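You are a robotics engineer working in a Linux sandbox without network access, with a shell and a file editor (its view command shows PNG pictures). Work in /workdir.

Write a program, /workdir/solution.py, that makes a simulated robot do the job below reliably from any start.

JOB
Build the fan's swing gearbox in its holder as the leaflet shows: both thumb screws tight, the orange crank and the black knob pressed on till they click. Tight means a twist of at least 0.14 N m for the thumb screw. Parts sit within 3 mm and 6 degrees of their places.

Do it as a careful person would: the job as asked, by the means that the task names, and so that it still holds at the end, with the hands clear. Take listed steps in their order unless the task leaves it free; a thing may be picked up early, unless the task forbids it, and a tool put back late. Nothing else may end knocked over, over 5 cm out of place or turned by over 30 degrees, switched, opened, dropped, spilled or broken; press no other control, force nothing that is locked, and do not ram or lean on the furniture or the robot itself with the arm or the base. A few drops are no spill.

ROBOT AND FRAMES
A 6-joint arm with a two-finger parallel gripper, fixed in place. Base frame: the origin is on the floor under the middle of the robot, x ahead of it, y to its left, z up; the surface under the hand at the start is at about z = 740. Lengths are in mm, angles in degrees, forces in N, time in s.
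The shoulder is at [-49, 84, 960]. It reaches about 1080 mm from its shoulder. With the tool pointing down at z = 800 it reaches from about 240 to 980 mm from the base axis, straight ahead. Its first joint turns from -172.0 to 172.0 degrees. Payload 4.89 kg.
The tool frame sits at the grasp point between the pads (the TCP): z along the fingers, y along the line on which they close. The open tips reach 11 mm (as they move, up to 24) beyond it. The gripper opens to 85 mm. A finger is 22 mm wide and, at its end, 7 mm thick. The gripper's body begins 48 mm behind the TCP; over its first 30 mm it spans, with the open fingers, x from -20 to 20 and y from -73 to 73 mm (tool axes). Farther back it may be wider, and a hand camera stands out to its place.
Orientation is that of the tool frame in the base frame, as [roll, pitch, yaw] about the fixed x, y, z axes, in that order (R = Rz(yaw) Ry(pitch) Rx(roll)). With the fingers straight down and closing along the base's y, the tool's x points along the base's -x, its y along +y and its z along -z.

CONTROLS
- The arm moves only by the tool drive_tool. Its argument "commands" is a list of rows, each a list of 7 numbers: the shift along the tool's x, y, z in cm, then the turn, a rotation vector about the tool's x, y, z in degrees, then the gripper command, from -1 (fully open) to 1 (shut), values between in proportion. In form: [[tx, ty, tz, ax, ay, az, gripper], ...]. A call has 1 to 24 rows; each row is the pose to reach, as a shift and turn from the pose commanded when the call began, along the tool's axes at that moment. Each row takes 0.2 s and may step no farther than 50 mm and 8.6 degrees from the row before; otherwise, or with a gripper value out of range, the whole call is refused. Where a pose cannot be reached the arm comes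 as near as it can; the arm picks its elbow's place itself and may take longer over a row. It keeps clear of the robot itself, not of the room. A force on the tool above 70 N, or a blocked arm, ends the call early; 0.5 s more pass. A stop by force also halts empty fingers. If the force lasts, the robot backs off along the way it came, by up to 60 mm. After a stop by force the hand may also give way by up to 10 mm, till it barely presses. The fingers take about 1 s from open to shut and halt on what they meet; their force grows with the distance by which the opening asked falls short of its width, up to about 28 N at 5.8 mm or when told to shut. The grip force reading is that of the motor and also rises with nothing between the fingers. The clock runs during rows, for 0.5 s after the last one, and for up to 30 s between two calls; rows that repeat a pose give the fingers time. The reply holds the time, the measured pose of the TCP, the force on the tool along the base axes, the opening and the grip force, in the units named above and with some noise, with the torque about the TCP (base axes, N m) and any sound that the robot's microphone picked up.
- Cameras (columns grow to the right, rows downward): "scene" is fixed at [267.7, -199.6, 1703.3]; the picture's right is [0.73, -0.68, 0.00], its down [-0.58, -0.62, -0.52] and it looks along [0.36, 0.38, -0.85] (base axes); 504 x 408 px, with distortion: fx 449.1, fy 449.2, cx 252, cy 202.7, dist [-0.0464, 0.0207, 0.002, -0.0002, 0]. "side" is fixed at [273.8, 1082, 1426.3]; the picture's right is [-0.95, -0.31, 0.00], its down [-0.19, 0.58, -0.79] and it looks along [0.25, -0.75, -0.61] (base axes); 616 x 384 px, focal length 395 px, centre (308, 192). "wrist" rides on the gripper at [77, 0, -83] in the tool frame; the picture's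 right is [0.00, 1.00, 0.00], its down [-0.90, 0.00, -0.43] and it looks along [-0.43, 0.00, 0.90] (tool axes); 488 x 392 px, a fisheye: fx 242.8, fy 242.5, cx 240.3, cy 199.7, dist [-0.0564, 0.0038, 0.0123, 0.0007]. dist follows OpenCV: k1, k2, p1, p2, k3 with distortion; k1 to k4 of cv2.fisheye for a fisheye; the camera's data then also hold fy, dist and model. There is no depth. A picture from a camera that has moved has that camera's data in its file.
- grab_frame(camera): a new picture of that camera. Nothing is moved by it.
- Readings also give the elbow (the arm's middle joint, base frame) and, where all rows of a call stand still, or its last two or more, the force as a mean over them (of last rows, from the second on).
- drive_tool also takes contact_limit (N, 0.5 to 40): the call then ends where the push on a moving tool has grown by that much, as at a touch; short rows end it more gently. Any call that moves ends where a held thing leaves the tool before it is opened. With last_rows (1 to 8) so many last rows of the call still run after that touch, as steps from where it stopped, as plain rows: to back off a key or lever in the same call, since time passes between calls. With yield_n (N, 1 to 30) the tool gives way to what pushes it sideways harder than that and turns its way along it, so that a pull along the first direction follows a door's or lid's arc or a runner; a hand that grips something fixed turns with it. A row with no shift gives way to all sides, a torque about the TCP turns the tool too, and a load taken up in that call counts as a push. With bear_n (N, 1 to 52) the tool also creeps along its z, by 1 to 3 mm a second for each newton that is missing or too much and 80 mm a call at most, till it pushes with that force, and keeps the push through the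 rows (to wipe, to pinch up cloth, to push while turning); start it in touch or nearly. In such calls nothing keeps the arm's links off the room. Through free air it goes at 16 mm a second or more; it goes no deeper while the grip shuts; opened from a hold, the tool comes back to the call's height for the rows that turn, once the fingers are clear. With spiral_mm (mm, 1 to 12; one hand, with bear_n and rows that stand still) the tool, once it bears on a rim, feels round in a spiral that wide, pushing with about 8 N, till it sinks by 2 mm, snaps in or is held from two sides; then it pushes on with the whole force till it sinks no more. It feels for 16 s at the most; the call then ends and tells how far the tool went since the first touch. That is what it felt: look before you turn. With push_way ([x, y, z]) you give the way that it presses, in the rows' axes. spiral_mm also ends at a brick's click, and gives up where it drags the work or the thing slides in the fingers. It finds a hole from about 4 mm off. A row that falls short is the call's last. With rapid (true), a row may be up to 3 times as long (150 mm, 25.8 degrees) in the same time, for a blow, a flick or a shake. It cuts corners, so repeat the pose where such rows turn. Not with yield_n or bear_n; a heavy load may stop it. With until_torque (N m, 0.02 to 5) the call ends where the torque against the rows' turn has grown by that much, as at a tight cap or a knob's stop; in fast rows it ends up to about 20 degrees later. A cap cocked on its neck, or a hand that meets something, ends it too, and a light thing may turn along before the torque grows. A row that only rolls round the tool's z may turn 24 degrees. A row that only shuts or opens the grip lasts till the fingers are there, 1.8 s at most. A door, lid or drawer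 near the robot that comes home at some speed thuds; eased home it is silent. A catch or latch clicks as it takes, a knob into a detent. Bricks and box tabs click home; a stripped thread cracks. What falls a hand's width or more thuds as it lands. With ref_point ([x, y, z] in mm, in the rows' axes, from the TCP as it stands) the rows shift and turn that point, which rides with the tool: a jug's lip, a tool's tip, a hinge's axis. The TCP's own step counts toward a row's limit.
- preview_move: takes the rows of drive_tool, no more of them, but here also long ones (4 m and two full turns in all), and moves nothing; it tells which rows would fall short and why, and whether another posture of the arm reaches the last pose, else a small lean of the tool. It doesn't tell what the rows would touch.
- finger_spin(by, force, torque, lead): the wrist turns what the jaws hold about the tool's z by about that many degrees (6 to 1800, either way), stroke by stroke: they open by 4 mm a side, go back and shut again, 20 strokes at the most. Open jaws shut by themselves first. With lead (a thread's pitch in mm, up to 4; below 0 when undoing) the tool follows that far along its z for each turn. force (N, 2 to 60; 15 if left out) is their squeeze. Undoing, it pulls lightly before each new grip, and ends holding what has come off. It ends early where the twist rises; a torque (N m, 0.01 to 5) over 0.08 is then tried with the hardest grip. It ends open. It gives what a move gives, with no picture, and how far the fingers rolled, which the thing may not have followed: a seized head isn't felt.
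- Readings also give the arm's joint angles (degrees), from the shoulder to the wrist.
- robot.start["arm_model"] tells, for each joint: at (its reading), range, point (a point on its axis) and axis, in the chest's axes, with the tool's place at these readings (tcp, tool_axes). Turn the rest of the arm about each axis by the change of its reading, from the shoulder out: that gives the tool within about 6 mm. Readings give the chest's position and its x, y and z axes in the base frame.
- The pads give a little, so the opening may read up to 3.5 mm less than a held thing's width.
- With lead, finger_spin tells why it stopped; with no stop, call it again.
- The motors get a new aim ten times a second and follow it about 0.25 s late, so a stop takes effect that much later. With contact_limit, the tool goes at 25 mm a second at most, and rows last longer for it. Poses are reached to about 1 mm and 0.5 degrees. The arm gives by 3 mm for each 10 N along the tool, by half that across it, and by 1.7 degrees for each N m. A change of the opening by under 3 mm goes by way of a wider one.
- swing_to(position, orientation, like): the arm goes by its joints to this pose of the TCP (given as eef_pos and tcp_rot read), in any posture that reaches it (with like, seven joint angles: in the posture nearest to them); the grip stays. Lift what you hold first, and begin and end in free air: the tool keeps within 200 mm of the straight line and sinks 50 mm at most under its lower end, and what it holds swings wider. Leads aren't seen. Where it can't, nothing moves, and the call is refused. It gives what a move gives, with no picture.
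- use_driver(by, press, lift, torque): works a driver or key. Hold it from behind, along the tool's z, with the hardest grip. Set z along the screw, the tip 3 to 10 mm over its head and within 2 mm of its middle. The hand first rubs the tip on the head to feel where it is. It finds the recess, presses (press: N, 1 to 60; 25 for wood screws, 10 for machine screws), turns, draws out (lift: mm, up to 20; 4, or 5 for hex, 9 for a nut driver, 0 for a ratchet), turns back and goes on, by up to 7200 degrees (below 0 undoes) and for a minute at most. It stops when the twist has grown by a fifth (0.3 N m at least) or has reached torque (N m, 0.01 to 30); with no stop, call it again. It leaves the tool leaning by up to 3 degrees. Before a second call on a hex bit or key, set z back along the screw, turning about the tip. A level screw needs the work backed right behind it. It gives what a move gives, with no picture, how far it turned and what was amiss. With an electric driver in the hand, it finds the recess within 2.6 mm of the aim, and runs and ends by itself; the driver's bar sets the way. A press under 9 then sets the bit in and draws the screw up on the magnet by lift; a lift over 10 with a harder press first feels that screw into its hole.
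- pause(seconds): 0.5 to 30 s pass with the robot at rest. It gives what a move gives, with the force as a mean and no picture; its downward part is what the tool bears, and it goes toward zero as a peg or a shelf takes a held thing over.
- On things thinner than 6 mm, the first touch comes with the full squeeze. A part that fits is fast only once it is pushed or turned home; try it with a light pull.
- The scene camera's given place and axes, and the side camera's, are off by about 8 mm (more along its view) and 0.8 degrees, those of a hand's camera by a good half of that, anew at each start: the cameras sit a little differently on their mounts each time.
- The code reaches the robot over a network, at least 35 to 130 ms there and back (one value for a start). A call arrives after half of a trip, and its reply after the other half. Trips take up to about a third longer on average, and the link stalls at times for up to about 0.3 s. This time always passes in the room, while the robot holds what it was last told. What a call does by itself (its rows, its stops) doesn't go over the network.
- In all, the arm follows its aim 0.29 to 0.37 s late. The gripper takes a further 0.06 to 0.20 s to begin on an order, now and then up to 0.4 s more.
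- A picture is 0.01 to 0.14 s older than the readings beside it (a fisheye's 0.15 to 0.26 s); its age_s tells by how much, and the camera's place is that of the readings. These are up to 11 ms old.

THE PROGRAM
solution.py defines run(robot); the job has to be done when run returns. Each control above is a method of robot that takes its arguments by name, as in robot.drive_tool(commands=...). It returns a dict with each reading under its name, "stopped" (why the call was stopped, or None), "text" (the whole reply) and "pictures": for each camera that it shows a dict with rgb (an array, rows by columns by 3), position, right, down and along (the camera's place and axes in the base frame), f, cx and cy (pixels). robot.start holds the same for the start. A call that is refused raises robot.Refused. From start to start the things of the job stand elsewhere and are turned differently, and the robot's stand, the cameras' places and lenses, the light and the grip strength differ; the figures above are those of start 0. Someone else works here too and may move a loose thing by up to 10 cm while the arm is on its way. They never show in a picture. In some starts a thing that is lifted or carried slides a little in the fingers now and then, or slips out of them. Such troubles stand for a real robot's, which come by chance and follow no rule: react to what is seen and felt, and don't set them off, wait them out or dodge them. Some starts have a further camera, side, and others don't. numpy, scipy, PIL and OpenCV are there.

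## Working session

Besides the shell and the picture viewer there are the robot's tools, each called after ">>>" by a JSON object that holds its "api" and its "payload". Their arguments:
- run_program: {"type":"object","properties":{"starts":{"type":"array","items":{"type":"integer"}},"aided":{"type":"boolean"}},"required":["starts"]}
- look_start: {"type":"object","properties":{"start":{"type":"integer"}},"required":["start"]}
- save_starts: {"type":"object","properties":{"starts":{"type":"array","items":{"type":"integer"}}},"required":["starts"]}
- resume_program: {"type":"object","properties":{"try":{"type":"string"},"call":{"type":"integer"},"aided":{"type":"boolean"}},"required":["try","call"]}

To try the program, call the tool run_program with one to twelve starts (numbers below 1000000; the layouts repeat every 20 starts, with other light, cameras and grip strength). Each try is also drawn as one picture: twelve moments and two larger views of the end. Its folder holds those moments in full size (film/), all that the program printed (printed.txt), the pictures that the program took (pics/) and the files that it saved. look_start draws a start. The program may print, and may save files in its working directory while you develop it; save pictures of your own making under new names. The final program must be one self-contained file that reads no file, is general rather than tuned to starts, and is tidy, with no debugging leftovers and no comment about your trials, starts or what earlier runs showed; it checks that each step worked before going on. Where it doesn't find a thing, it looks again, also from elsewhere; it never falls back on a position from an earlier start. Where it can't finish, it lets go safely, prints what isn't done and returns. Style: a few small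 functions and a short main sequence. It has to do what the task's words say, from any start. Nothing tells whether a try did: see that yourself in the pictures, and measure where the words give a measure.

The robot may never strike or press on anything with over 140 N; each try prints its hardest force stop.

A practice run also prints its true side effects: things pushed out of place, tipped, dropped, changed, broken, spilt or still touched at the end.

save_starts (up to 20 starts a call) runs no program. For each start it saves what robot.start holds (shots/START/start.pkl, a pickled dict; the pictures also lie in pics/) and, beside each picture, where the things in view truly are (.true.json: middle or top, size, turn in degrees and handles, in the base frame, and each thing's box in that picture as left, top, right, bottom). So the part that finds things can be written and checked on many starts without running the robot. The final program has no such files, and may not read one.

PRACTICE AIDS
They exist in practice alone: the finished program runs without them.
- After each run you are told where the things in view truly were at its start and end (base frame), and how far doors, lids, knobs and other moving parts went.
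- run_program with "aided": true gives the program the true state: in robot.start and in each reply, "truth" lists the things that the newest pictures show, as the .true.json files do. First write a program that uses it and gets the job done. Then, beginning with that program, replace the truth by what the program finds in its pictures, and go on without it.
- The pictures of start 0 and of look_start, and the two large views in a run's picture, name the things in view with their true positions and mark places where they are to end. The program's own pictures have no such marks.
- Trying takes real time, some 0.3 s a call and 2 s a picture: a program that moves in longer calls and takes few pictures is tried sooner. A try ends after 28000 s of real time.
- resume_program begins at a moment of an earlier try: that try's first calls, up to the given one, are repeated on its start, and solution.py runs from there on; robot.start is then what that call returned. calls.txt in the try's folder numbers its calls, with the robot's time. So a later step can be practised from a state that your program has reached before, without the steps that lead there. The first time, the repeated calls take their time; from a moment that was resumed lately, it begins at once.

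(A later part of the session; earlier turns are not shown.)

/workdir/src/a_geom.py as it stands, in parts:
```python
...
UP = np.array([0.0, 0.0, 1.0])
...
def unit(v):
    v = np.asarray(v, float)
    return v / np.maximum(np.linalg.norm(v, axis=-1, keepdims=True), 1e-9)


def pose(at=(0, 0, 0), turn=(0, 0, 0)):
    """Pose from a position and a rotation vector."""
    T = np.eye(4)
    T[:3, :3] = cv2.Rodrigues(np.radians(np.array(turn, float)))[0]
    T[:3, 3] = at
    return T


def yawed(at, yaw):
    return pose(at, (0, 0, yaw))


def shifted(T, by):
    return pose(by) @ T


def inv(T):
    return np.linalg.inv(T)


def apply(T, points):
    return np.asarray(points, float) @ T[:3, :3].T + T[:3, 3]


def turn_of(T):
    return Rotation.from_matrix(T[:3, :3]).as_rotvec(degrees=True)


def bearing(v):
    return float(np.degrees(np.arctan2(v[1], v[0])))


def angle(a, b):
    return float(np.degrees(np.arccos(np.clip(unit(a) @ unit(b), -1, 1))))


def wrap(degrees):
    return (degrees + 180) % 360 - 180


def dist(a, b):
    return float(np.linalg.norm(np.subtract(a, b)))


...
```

View /workdir/v/a.png

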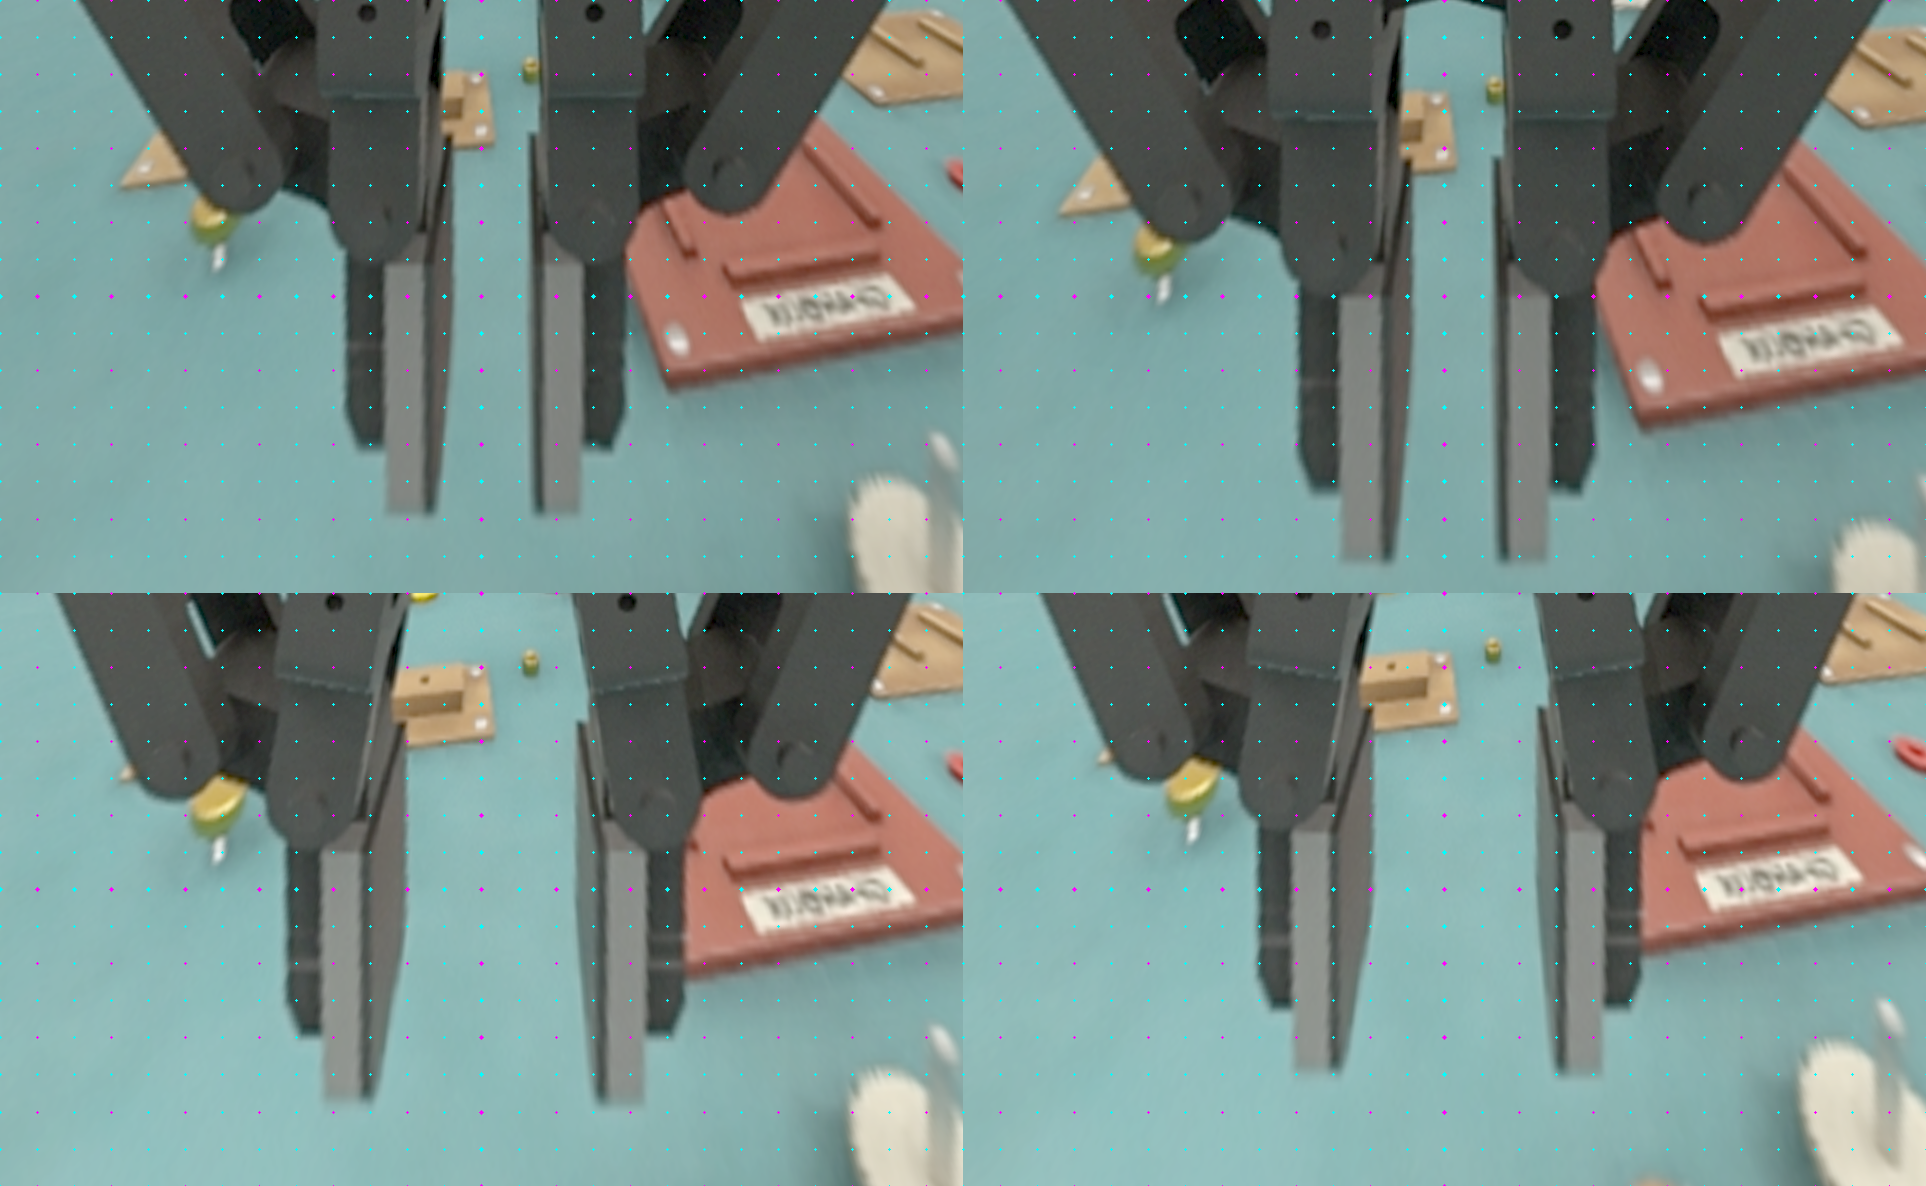

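View /workdir/v/b.png

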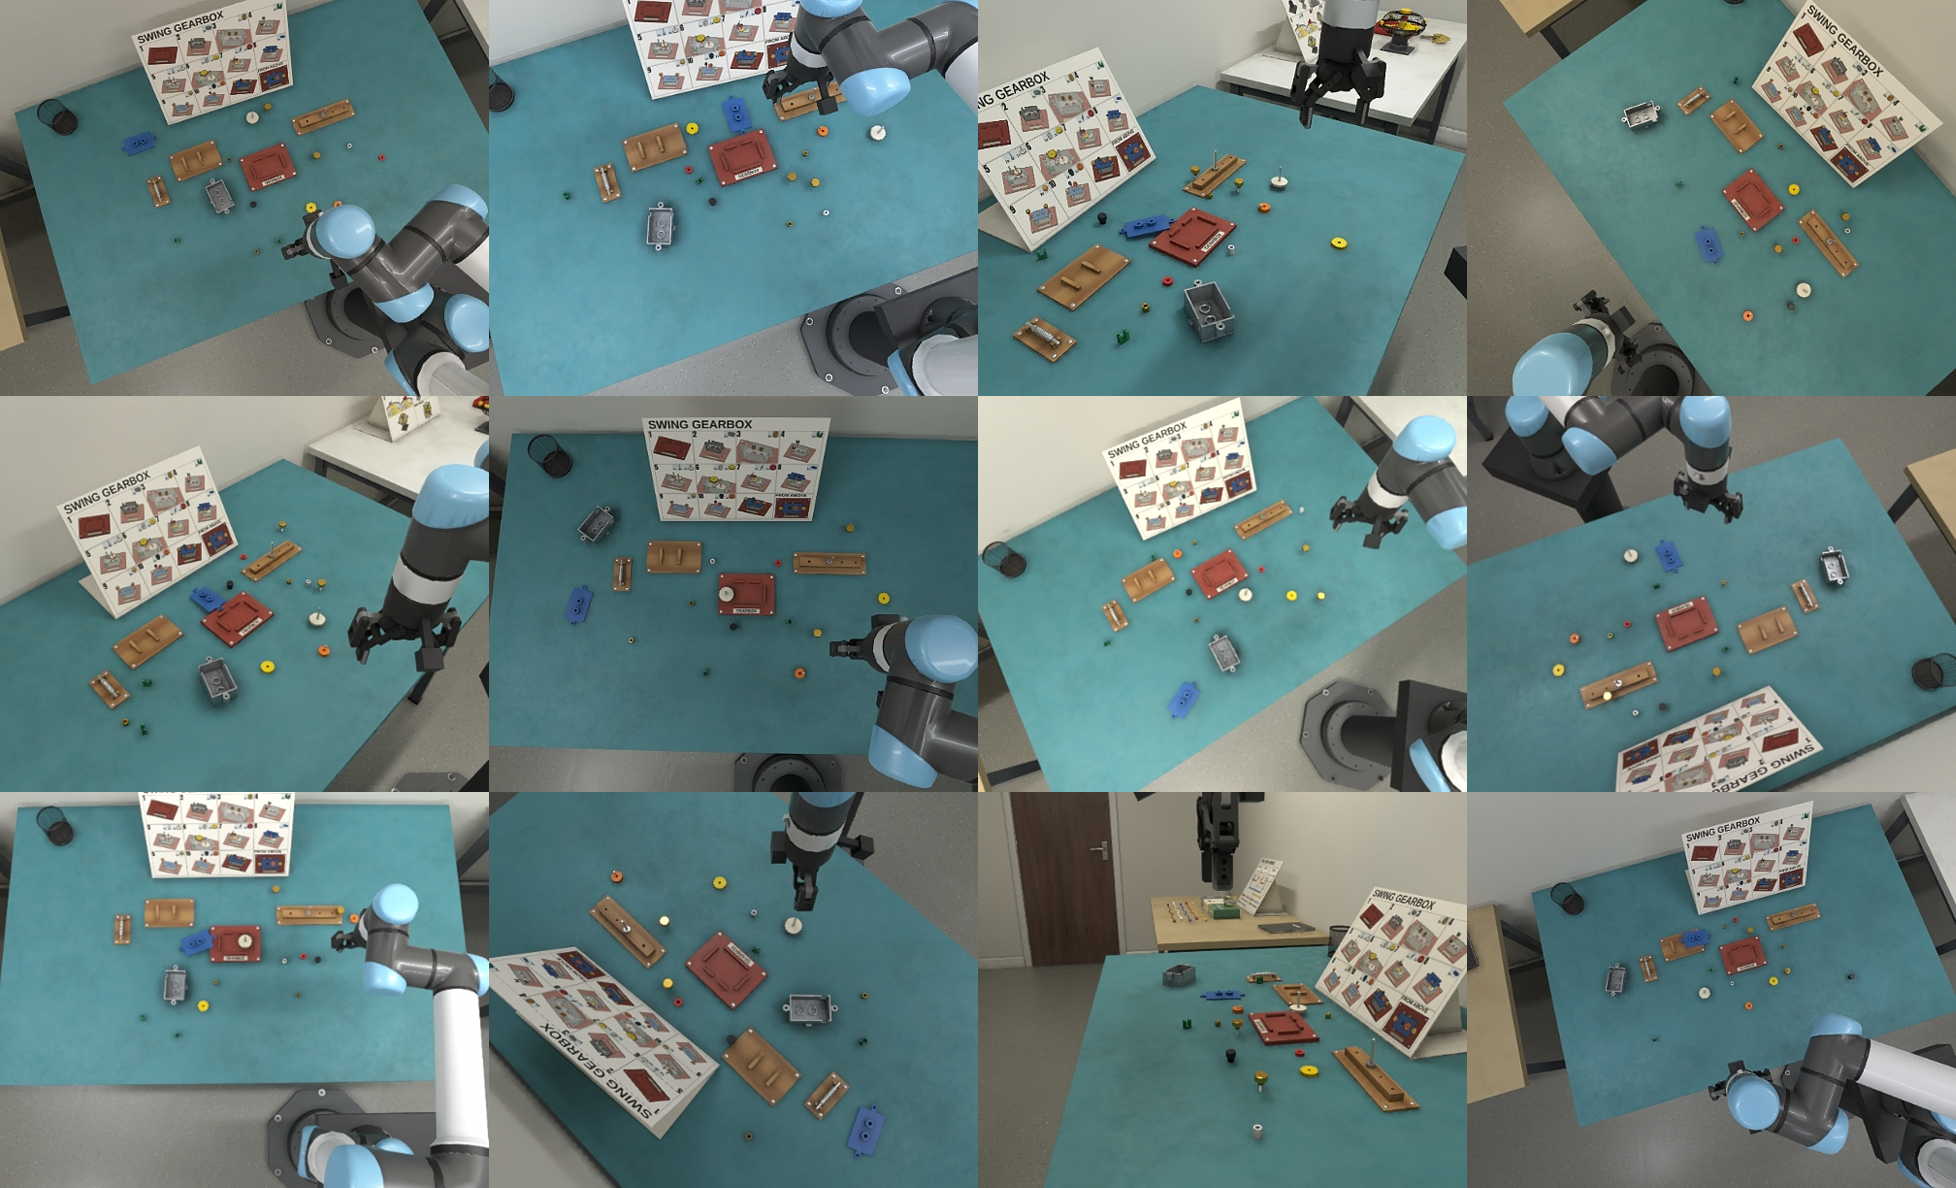

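```bash
cd /workdir; df -h . | tail -1; cat > src/c_arm.py <<'E'


# ---------------------------------------------------------------- the arm

def tip_depth(gap):
    """How far the finger tips reach beyond the TCP at an opening."""
    return float(np.interp(gap, [0, 13, 25, 42, 59, 72, 85], [23.8, 23.9, 23.4, 21.8, 18.9, 15.5, 10.8]))


def hand_down(at, heading, lean=0.0):
    """Tool pose with the fingers down and the camera looking toward heading."""
    return yawed(at, heading) @ pose(turn=(0, 180 - lean, 0))


def hand_balls(gap):
    """Balls (x, y, z, radius) that fill the hand, in the tool frame."""
    tip, g = tip_depth(gap), gap / 2
    half = [(x, g + 3.5, tip - z, 3.5) for x in (-8, -3, 3, 8) for z in (3.5, 9, 16, 24, 33)]
    half += [(x, g + 9.5, tip - z, 4) for x in (-4, 4) for z in (12, 20, 28, 36)]
    half += [(x, g + y, tip - z, 7) for x in (-9, 9) for y, z in ((8, 46), (18, 52), (27, 52))]
    half += [(x, g / 2 + 14, tip - 66, 8) for x in (-12, 12)]
    half += [(0, g / 2 + 40, tip - 70, 15), (0, 25, -72, 21), (0, 54, -72, 21)]
    body = [(0, 0, z, 44) for z in (-112, -145, -180)] + [(-48, 0, -135, 30)]
    camera = [(82, 0, -93, 21), (60, 0, -118, 12)]
    return np.array(half + [(x, -y, z, r) for x, y, z, r in half] + body + camera, float)


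class Arm:
    """Moves the tool and keeps track of the pose that it was last told."""

    def __init__(self, robot):
        self.robot, self.reading = robot, robot.start
        self.aim, self.opening, self.heard = self.tool, 85.0, ""
        model = robot.start["arm_model"]
        base, shoulder, _, elbow, wrist, bend, roll = np.array(model["point"])
        across = np.array(model["axis"][1])
        self.base = base + robot.start["chest position"]
        self.offset, self.wrist_offset = (roll - base) @ across, (wrist - base) @ across
        self.hand_length, self.wrist_length = dist(roll, model["tcp"]), dist(roll, bend)
        self.length = sum(np.linalg.norm(np.cross(v, across)) for v in (elbow - shoulder, wrist - elbow))

    @property
    def tool(self):
        turn = Rotation.from_euler("xyz", self.reading["tcp_rot"], degrees=True)
        return pose(self.reading["eef_pos"], turn.as_rotvec(degrees=True))

    @property
    def gap(self):
        return self.reading["finger_gap"]

    def posture(self, T):
        """Balls that fill the wrist and the last joint's angle for a tool pose; None if out of reach."""
        roll = T[:3, 3] - self.hand_length * T[:3, 2] - self.base
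        if np.hypot(*roll[:2]) < self.offset + 100:
            return None
        first = np.arctan2(roll[1], roll[0]) - np.arcsin(self.offset / np.hypot(*roll[:2]))
        across = np.array([-np.sin(first), np.cos(first), 0])
        out = unit(np.cross(T[:3, 2], across))
        bend = roll - self.wrist_length * out
        stretch = bend - self.offset * across
        spin = np.degrees(np.arctan2(T[:3, 1] @ out, -T[:3, 0] @ out))
        if not 200 < np.linalg.norm(stretch) < self.length - 8 or abs(spin) > 169 or abs(T[:3, 2] @ across) > 0.9:
            return None
        wrist = stretch + self.wrist_offset * across
        balls = [roll, roll - 40 * T[:3, 2], bend, wrist, wrist - 90 * unit(stretch)]
        return np.c_[np.array(balls) + self.base, [58] * 5], spin

    def call(self, name, **arguments):
        self.reading = getattr(self.robot, name)(**arguments)
        self.heard += str(self.reading.get("sound", ""))
        return self.reading

    def drive(self, path, **options):
        """Go through tool poses, one a row. False if the arm was stopped on the way."""
        for first in range(0, len(path), 24):
            poses = path[first:first + 24]
            steps = [inv(self.aim) @ T for T in poses]
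            rows = [[*map(float, S[:3, 3] / 10), *map(float, turn_of(S)), 1 - self.opening / 42.5] for S in steps]
            stopped = self.call("drive_tool", commands=rows, **options)["stopped"]
            self.track(poses[-1], dist(self.aim[:3, 3], poses[-1][:3, 3]), stopped or "bear_n" in options)
            if stopped:
                return False
        return True

    def track(self, goal, way, cut_short):
        """Single readings scatter round the told pose, so follow them only in part."""
        miss = inv(goal) @ self.tool
        if cut_short or np.linalg.norm(miss[:3, 3]) > 3 or np.linalg.norm(turn_of(miss)) > 1.5:
            self.aim = self.tool
        else:
            share = np.interp(way, [0, 1.5, 40, 300], [0, 0.3, 0.35, 0.7])
            self.aim = goal @ pose(share * miss[:3, 3], min(share, 0.3) * turn_of(miss))

    def line(self, start, goal, step=40.0):
        """Poses on a straight way, turning the way round that the last joint allows."""
        def split(T):
            tilt = unit(np.cross(-UP, T[:3, 2])) * angle(-UP, T[:3, 2])
            outward = bearing(T[:3, 3] - self.base)
            heading = wrap(bearing(-(pose(turn=-tilt) @ T)[:3, 0]) - outward)
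            spin = (self.posture(T) or (None, -heading))[1]
            return np.r_[T[:3, 3], tilt, outward - spin + wrap(heading + spin)]

        a, b = split(start), split(goal)
        n = int(max(dist(a[:3], b[:3]) / step, (dist(a[3:6], b[3:6]) + abs(a[6] - b[6])) / 7.5)) + 1
        return [pose(q[:3], q[3:6]) @ hand_down((0, 0, 0), q[6]) for q in np.linspace(a, b, n + 1)[1:]]

    def move(self, goal, step=40.0, rest=0, **options):
        return self.drive(self.line(self.aim, goal, step) + [goal] * rest, **options)

    def fingers(self, opening):
        self.opening = float(np.clip(opening, 0, 85))
        self.drive([self.aim] * 2)
E
cat > dev_collect.py <<'E'

import pickle
def run(robot):
    arm=Arm(robot); out=[]
    def snap(tag):
        r=robot.grab_frame(camera='wrist'); pic=dict(r['pictures']['wrist']); pic['png']=cv2.imencode('.png',pic.pop('rgb'))[1]
        out.append(dict(tag=tag,pic=pic,reading={k:v for k,v in arm.reading.items() if k not in('pictures','truth')}))
        for t in r['truth']:
            if not any(u['name']==t['name'] and dist(u['centre'],t['centre'])<3 for u in T): T.append(t)
        out[-1]['truth']=r['truth']
    T=list(robot.start['truth'])
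    sp=[t for t in T if 'spindle' in t['name']][0]
    H=yawed([*sp['centre'][:2],750],sp['yaw'])@pose((-220.2,-90.1,0)); h=H[:3,3]; head=bearing(H[:3,1])
    az=bearing(h-arm.base)
    arm.move(hand_down([*(arm.base+unit((h-arm.base)*[1,1,0])*560)[:2],1040],az),rest=2); snap('high')
    for x,y in [(-330,-90),(-110,-90),(110,-90),(300,-90),(300,130),(110,130),(-110,130),(-330,130)]:
        p=apply(H,(x,y,160)); d=(p-arm.base)*[1,1,0]; r=np.linalg.norm(d); p-=unit(d)*max(0,r-860)
        arm.move(hand_down(p,head),rest=2); snap('survey')
    for a,lean in [(0,0),(-80,0),(-140,0),(-80,25),(0,25),(80,25),(80,0),(130,0)]:
        G=hand_down(h,az+a,lean); G=shifted(G@pose((-40,0,-85)),(0,0,0)); G[2,3]=max(G[2,3],838)
        arm.move(G,rest=2); snap('cal')
    todo=[t for t in T if t['name'] not in('leaflet',) and t['size'][2]<70]
    todo.sort(key=lambda t:-bearing(t['centre']))
    for t in todo:
        c=np.array(t['centre']); d=(c-arm.base)*[1,1,0]; r=np.linalg.norm(d)
        for back in (60,0):
            for lean in (0,10,20,30,40):
                G=hand_down(c,head if lean==0 else bearing(d),lean)@pose((-back,0,-35-t['size'][2]/2-(20 if lean>20 else 0)))
                if arm.posture(G) and arm.posture(shifted(G,(0,0,max(0,835-G[2,3])))): break
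            else: continue
            A=shifted(arm.aim,(0,0,max(0,835-arm.aim[2,3]))); B=shifted(G,(0,0,max(0,835-G[2,3])))
            arm.drive((arm.line(arm.aim,A)+arm.line(A,B)+arm.line(B,G) if back else arm.line(arm.aim,G))+[G]*2); snap((t['name'],t['centre'],back))
    pickle.dump(dict(views=out,truth=T,H=H),open('data.pkl','wb'))
E
cat src/a_geom.py src/c_arm.py dev_collect.py > solution.py
```

```text
/dev/vda        252G  1.6G   80G   2% /
```

>>> {"api": "run_program", "payload": {"starts": [0,1,2,4,5,9], "aided": true}}

```text
start 0: the program ran to its end; ended at 125 s after 97 calls; force stops 0; side effects: none; picture: runs/006_start0/film.png
truly, at the start (base frame, mm): gear case middle [441.0, 519.0, 759.0], turned 129.0 degrees; brass bush middle [723.0, 156.0, 746.0], turned -82.0 degrees; brass bush middle [361.0, 199.0, 746.0], turned -68.0 degrees; worm saddle middle [611.0, 528.0, 750.0], turned -69.0 degrees; worm saddle middle [587.0, 616.0, 750.0], turned -35.0 degrees; large gear middle [498.0, 225.0, 767.0], turned 86.0 degrees; clutch spindle middle [700.0, 30.0, 780.0], turned -90.0 degrees; worm wheel middle [834.0, 76.0, 743.0], turned 34.0 degrees; clutch collar middle [610.0, 377.0, 743.0], turned -71.0 degrees; gear sleeve middle [772.0, -116.0, 747.0], turned 51.0 degrees; worm shaft middle [660.0, 591.0, 756.0], turned -90.0 degrees; gearbox cover middle [547.0, 687.0, 746.0], turned -168.0 degrees; thumb screw middle [466.0, 47.0, 755.0], turned 175.0 degrees; thumb screw middle [625.0, -7.0, 755.0], turned -27.0 degrees; pull knob middle [470.0, 329.0, 751.0], turned -22.0 degrees; swing crank middle [492.0, 158.0, 749.0], turned 53.0 degrees
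truly, at the end (base frame, mm): gear case middle [441.0, 519.0, 759.0], turned 129.0 degrees; brass bush middle [723.0, 156.0, 746.0], turned -82.0 degrees; worm saddle middle [611.0, 528.0, 750.0], turned -69.0 degrees; worm saddle middle [587.0, 616.0, 750.0], turned -35.0 degrees; large gear middle [498.0, 225.0, 767.0], turned 86.0 degrees; clutch spindle middle [700.0, 30.0, 780.0], turned -90.0 degrees; worm wheel middle [834.0, 76.0, 743.0], turned 34.0 degrees; clutch collar middle [610.0, 377.0, 743.0], turned -71.0 degrees; gear sleeve middle [772.0, -116.0, 747.0], turned 51.0 degrees; worm shaft middle [660.0, 591.0, 756.0], turned -90.0 degrees; gearbox cover middle [547.0, 687.0, 746.0], turned -168.0 degrees; thumb screw middle [466.0, 47.0, 755.0], turned 175.0 degrees; thumb screw middle [625.0, -7.0, 755.0], turned -27.0 degrees; pull knob middle [470.0, 329.0, 751.0], turned -22.0 degrees; swing crank middle [492.0, 158.0, 749.0], turned 53.0 degrees

start 1: the program ran to its end; ended at 123 s after 99 calls; force stops 0; side effects: none; picture: runs/006_start1/film.png
truly, at the start (base frame, mm): gear case middle [24.0, 570.0, 759.0], turned -66.0 degrees; brass bush middle [367.0, 787.0, 746.0], turned -17.0 degrees; brass bush middle [6.0, 887.0, 746.0], turned -71.0 degrees; worm saddle middle [282.0, 903.0, 750.0], turned 105.0 degrees; worm saddle middle [128.0, 747.0, 750.0], turned -56.0 degrees; large gear middle [380.0, 421.0, 767.0], turned 64.0 degrees; clutch spindle middle [474.0, 587.0, 780.0], turned -45.0 degrees; worm wheel middle [233.0, 560.0, 743.0], turned -66.0 degrees; clutch collar middle [426.0, 380.0, 743.0], turned 64.0 degrees; gear sleeve middle [462.0, 471.0, 747.0], turned -55.0 degrees; worm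 shaft middle [49.0, 955.0, 756.0], turned -45.0 degrees; gearbox cover middle [213.0, 859.0, 756.0], turned 143.0 degrees; thumb screw middle [348.0, 656.0, 755.0], turned 104.0 degrees; thumb screw middle [342.0, 491.0, 755.0], turned -23.0 degrees; pull knob middle [370.0, 735.0, 751.0], turned -70.0 degrees; swing crank middle [262.0, 388.0, 749.0], turned -89.0 degrees
truly, at the end (base frame, mm): gear case middle [24.0, 570.0, 759.0], turned -66.0 degrees; brass bush middle [367.0, 787.0, 746.0], turned -17.0 degrees; brass bush middle [6.0, 887.0, 746.0], turned -71.0 degrees; worm saddle middle [282.0, 903.0, 750.0], turned 105.0 degrees; worm saddle middle [128.0, 747.0, 750.0], turned -56.0 degrees; large gear middle [380.0, 421.0, 767.0], turned 64.0 degrees; clutch spindle middle [474.0, 587.0, 780.0], turned -45.0 degrees; worm wheel middle [233.0, 560.0, 743.0], turned -66.0 degrees; clutch collar middle [426.0, 380.0, 743.0], turned 64.0 degrees; gear sleeve middle [462.0, 471.0, 747.0], turned -55.0 degrees; worm shaft middle [49.0, 955.0, 756.0], turned -45.0 degrees; gearbox cover middle [213.0, 859.0, 756.0], turned 143.0 degrees; thumb screw middle [348.0, 656.0, 755.0], turned 104.0 degrees; thumb screw middle [342.0, 491.0, 755.0], turned -23.0 degrees; pull knob middle [370.0, 735.0, 751.0], turned -70.0 degrees; swing crank middle [262.0, 388.0, 749.0], turned -89.0 degrees

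start 2: the program ran to its end; ended at 119 s after 99 calls; force stops 0; side effects: none; picture: runs/006_start2/film.png
truly, at the start (base frame, mm): gear case middle [-19.0, 670.0, 759.0], turned -10.0 degrees; worm saddle middle [229.0, 451.0, 750.0], turned 111.0 degrees; worm saddle middle [197.0, 474.0, 750.0], turned 94.0 degrees; large gear middle [336.0, 465.0, 767.0], turned -138.0 degrees; clutch spindle middle [545.0, 516.0, 780.0], turned -45.0 degrees; worm wheel middle [443.0, 435.0, 743.0], turned -160.0 degrees; clutch collar middle [507.0, 630.0, 743.0], turned 173.0 degrees; gear sleeve middle [686.0, 430.0, 747.0], turned 122.0 degrees; worm shaft middle [120.0, 884.0, 756.0], turned -45.0 degrees; gearbox cover middle [212.0, 809.0, 755.0], turned 154.0 degrees; thumb screw middle [345.0, 384.0, 755.0], turned 171.0 degrees; thumb screw middle [441.0, 511.0, 755.0], turned -53.0 degrees; pull knob middle [560.0, 412.0, 751.0], turned -20.0 degrees; swing crank middle [443.0, 359.0, 749.0], turned 120.0 degrees
truly, at the end (base frame, mm): gear case middle [-19.0, 670.0, 759.0], turned -10.0 degrees; worm saddle middle [229.0, 451.0, 750.0], turned 111.0 degrees; worm saddle middle [197.0, 474.0, 750.0], turned 94.0 degrees; large gear middle [336.0, 465.0, 767.0], turned -138.0 degrees; clutch spindle middle [545.0, 516.0, 780.0], turned -45.0 degrees; worm wheel middle [443.0, 435.0, 743.0], turned -160.0 degrees; clutch collar middle [507.0, 630.0, 743.0], turned 173.0 degrees; gear sleeve middle [686.0, 430.0, 747.0], turned 122.0 degrees; worm shaft middle [120.0, 884.0, 756.0], turned -45.0 degrees; gearbox cover middle [212.0, 809.0, 755.0], turned 154.0 degrees; thumb screw middle [345.0, 384.0, 755.0], turned 171.0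 degrees; thumb screw middle [414.0, 475.0, 755.0], turned -8.0 degrees; pull knob middle [560.0, 412.0, 751.0], turned -20.0 degrees; swing crank middle [443.0, 359.0, 749.0], turned 120.0 degrees

start 4: the program crashed; ended at 54 s after 36 calls; force stops 0; side effects: none; picture: runs/006_start4/film.png
truly, at the start (base frame, mm): gear case middle [242.0, 718.0, 759.0], turned -160.0 degrees; brass bush middle [88.0, 893.0, 746.0], turned 171.0 degrees; brass bush middle [158.0, 891.0, 746.0], turned 138.0 degrees; worm saddle middle [387.0, 559.0, 750.0], turned 115.0 degrees; worm saddle middle [184.0, 797.0, 750.0], turned -100.0 degrees; large gear middle [604.0, 472.0, 767.0], turned 95.0 degrees; clutch spindle middle [651.0, 622.0, 780.0], turned -45.0 degrees; worm wheel middle [578.0, 797.0, 743.0], turned 52.0 degrees; clutch collar middle [817.0, 632.0, 743.0], turned 12.0 degrees; gear sleeve middle [574.0, 402.0, 747.0], turned 85.0 degrees; worm shaft middle [226.0, 990.0, 756.0], turned -45.0 degrees; gearbox cover middle [362.0, 819.0, 752.0], turned 99.0 degrees; thumb screw middle [455.0, 624.0, 755.0], turned 23.0 degrees; thumb screw middle [591.0, 642.0, 760.0], turned -145.0 degrees; pull knob middle [551.0, 603.0, 751.0], turned -150.0 degrees; swing crank middle [557.0, 545.0, 749.0], turned -81.0 degrees
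truly, at the end (base frame, mm): gear case middle [242.0, 718.0, 759.0], turned -160.0 degrees; brass bush middle [88.0, 893.0, 746.0], turned 171.0 degrees; brass bush middle [158.0, 891.0, 746.0], turned 138.0 degrees; worm saddle middle [387.0, 559.0, 750.0], turned 115.0 degrees; worm saddle middle [184.0, 797.0, 750.0], turned -100.0 degrees; large gear middle [604.0, 472.0, 767.0], turned 95.0 degrees; clutch spindle middle [651.0, 622.0, 780.0], turned -45.0 degrees; worm wheel middle [578.0, 797.0, 743.0], turned 52.0 degrees; clutch collar middle [817.0, 632.0, 743.0], turned 12.0 degrees; gear sleeve middle [574.0, 402.0, 747.0], turned 85.0 degrees; worm shaft middle [226.0, 990.0, 756.0], turned -45.0 degrees; gearbox cover middle [362.0, 819.0, 752.0], turned 99.0 degrees; thumb screw middle [455.0, 624.0, 755.0], turned 23.0 degrees; thumb screw middle [591.0, 642.0, 760.0], turned -145.0 degrees; pull knob middle [551.0, 603.0, 751.0], turned -150.0 degrees; swing crank middle [557.0, 545.0, 749.0], turned -81.0 degrees
Traceback (most recent call last):
  File "solution.py", line 322, in run
    arm.drive((arm.line(arm.aim,A)+arm.line(A,B)+arm.line(B,G) if back else arm.line(arm.aim,G))+[G]*2); snap((t['name'],t['centre'],back))
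    ~~~~~~~~~^^^^^^^^^^^^^^^^^^^^^^^^^^^^^^^^^^^^^^^^^^^^^^^^^^^^^^^^^^^^^^^^^^^^^^^^^^^^^^^^^^^^^^^^^^
  File "solution.py", line 257, in drive
    stopped = self.call("drive_tool", commands=rows, **options)["stopped"]
              ~~~~~~~~~^^^^^^^^^^^^^^^^^^^^^^^^^^^^^^^^^^^^^^^^
  File "solution.py", line 247, in call
    self.reading = getattr(self.robot, name)(**arguments)
                   ~~~~~~~~~~~~~~~~~~~~~~~~~^^^^^^^^^^^^^
Refused: row 1 steps farther than a row can; nothing moved

start 5: the program ran to its end; ended at 123 s after 99 calls; force stops 0; side effects: none; picture: runs/006_start5/film.png
truly, at the start (base frame, mm): gear case middle [171.0, 556.0, 759.0], turned 42.0 degrees; brass bush middle [499.0, 547.0, 746.0], turned -82.0 degrees; brass bush middle [431.0, 573.0, 746.0], turned -32.0 degrees; worm saddle middle [249.0, 608.0, 750.0], turned 4.0 degrees; worm saddle middle [95.0, 863.0, 750.0], turned 96.0 degrees; large gear middle [204.0, 664.0, 767.0], turned -122.0 degrees; clutch spindle middle [580.0, 551.0, 780.0], turned -45.0 degrees; worm wheel middle [446.0, 532.0, 743.0], turned 52.0 degrees; clutch collar middle [722.0, 496.0, 743.0], turned -97.0 degrees; gear sleeve middle [512.0, 364.0, 747.0], turned -91.0 degrees; worm shaft middle [155.0, 920.0, 756.0], turned -45.0 degrees; gearbox cover middle [1.0, 599.0, 746.0], turned -40.0 degrees; thumb screw middle [671.0, 538.0, 755.0], turned 59.0 degrees; thumb screw middle [333.0, 391.0, 755.0], turned 87.0 degrees; pull knob middle [390.0, 800.0, 751.0], turned 108.0 degrees; swing crank middle [436.0, 753.0, 749.0], turned -146.0 degrees
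truly, at the end (base frame, mm): gear case middle [171.0, 556.0, 759.0], turned 42.0 degrees; brass bush middle [476.0, 493.0, 746.0], turned -74.0 degrees; brass bush middle [431.0, 573.0, 746.0], turned -32.0 degrees; worm saddle middle [249.0, 608.0, 750.0], turned 4.0 degrees; worm saddle middle [95.0, 863.0, 750.0], turned 96.0 degrees; large gear middle [204.0, 664.0, 767.0], turned -122.0 degrees; clutch spindle middle [581.0, 537.0, 782.0], turned -28.0 degrees; worm wheel middle [446.0, 532.0, 743.0], turned 52.0 degrees; clutch collar middle [722.0, 496.0, 743.0], turned -97.0 degrees; gear sleeve middle [512.0, 364.0, 747.0], turned -91.0 degrees; worm shaft middle [155.0, 920.0, 756.0], turned -45.0 degrees; gearbox cover middle [1.0, 599.0, 746.0], turned -40.0 degrees; thumb screw middle [671.0, 538.0, 755.0], turned 59.0 degrees; thumb screw middle [333.0, 391.0, 755.0], turned 87.0 degrees; pull knob middle [390.0, 800.0, 751.0], turned 108.0 degrees; swing crank middle [436.0, 753.0, 749.0], turned -146.0 degrees

start 9: the program crashed; ended at 54 s after 36 calls; force stops 0; side effects: none; picture: runs/006_start9/film.png
truly, at the start (base frame, mm): gear case middle [607.0, 737.0, 759.0], turned 162.0 degrees; worm saddle middle [571.0, 515.0, 750.0], turned 169.0 degrees; worm saddle middle [896.0, 662.0, 750.0], turned -144.0 degrees; large gear middle [662.0, 71.0, 767.0], turned 31.0 degrees; clutch spindle middle [800.0, 130.0, 780.0], turned -90.0 degrees; worm wheel middle [821.0, 301.0, 743.0], turned -166.0 degrees; clutch collar middle [732.0, 188.0, 743.0], turned -117.0 degrees; gear sleeve middle [863.0, 119.0, 747.0], turned 100.0 degrees; worm shaft middle [760.0, 691.0, 756.0], turned -90.0 degrees; gearbox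 cover middle [534.0, 327.0, 746.0], turned -107.0 degrees; thumb screw middle [676.0, 202.0, 755.0], turned -132.0 degrees; thumb screw middle [879.0, 154.0, 755.0], turned 8.0 degrees; pull knob middle [607.0, 59.0, 751.0], turned 174.0 degrees; swing crank middle [500.0, 111.0, 749.0], turned 18.0 degrees
truly, at the end (base frame, mm): gear case middle [607.0, 737.0, 759.0], turned 162.0 degrees; brass bush middle [871.0, 422.0, 746.0], turned 116.0 degrees; worm saddle middle [571.0, 515.0, 750.0], turned 169.0 degrees; worm saddle middle [896.0, 662.0, 750.0], turned -144.0 degrees; large gear middle [662.0, 71.0, 767.0], turned 31.0 degrees; clutch spindle middle [800.0, 130.0, 780.0], turned -90.0 degrees; worm wheel middle [821.0, 301.0, 743.0], turned -166.0 degrees; clutch collar middle [732.0, 188.0, 743.0], turned -117.0 degrees; gear sleeve middle [863.0, 119.0, 747.0], turned 100.0 degrees; worm shaft middle [760.0, 691.0, 756.0], turned -90.0 degrees; gearbox cover middle [534.0, 327.0, 746.0], turned -107.0 degrees; thumb screw middle [676.0, 202.0, 755.0], turned -132.0 degrees; thumb screw middle [879.0, 154.0, 755.0], turned 8.0 degrees; pull knob middle [607.0, 59.0, 751.0], turned 174.0 degrees; swing crank middle [500.0, 111.0, 749.0], turned 18.0 degrees
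Traceback (most recent call last):
  File "solution.py", line 322, in run
    arm.drive((arm.line(arm.aim,A)+arm.line(A,B)+arm.line(B,G) if back else arm.line(arm.aim,G))+[G]*2); snap((t['name'],t['centre'],back))
    ~~~~~~~~~^^^^^^^^^^^^^^^^^^^^^^^^^^^^^^^^^^^^^^^^^^^^^^^^^^^^^^^^^^^^^^^^^^^^^^^^^^^^^^^^^^^^^^^^^^
  File "solution.py", line 257, in drive
    stopped = self.call("drive_tool", commands=rows, **options)["stopped"]
              ~~~~~~~~~^^^^^^^^^^^^^^^^^^^^^^^^^^^^^^^^^^^^^^^^
  File "solution.py", line 247, in call
    self.reading = getattr(self.robot, name)(**arguments)
                   ~~~~~~~~~~~~~~~~~~~~~~~~~^^^^^^^^^^^^^
Refused: row 1 steps farther than a row can; nothing moved
```

```bash
cd /workdir; du -sh runs/*
```

```text
18M	runs/002_start0
58M	runs/003_start0
40M	runs/004_start0
4.2M	runs/005_start0
26M	runs/006_start0
28M	runs/006_start1
27M	runs/006_start2
8.3M	runs/006_start4
26M	runs/006_start5
8.4M	runs/006_start9
```

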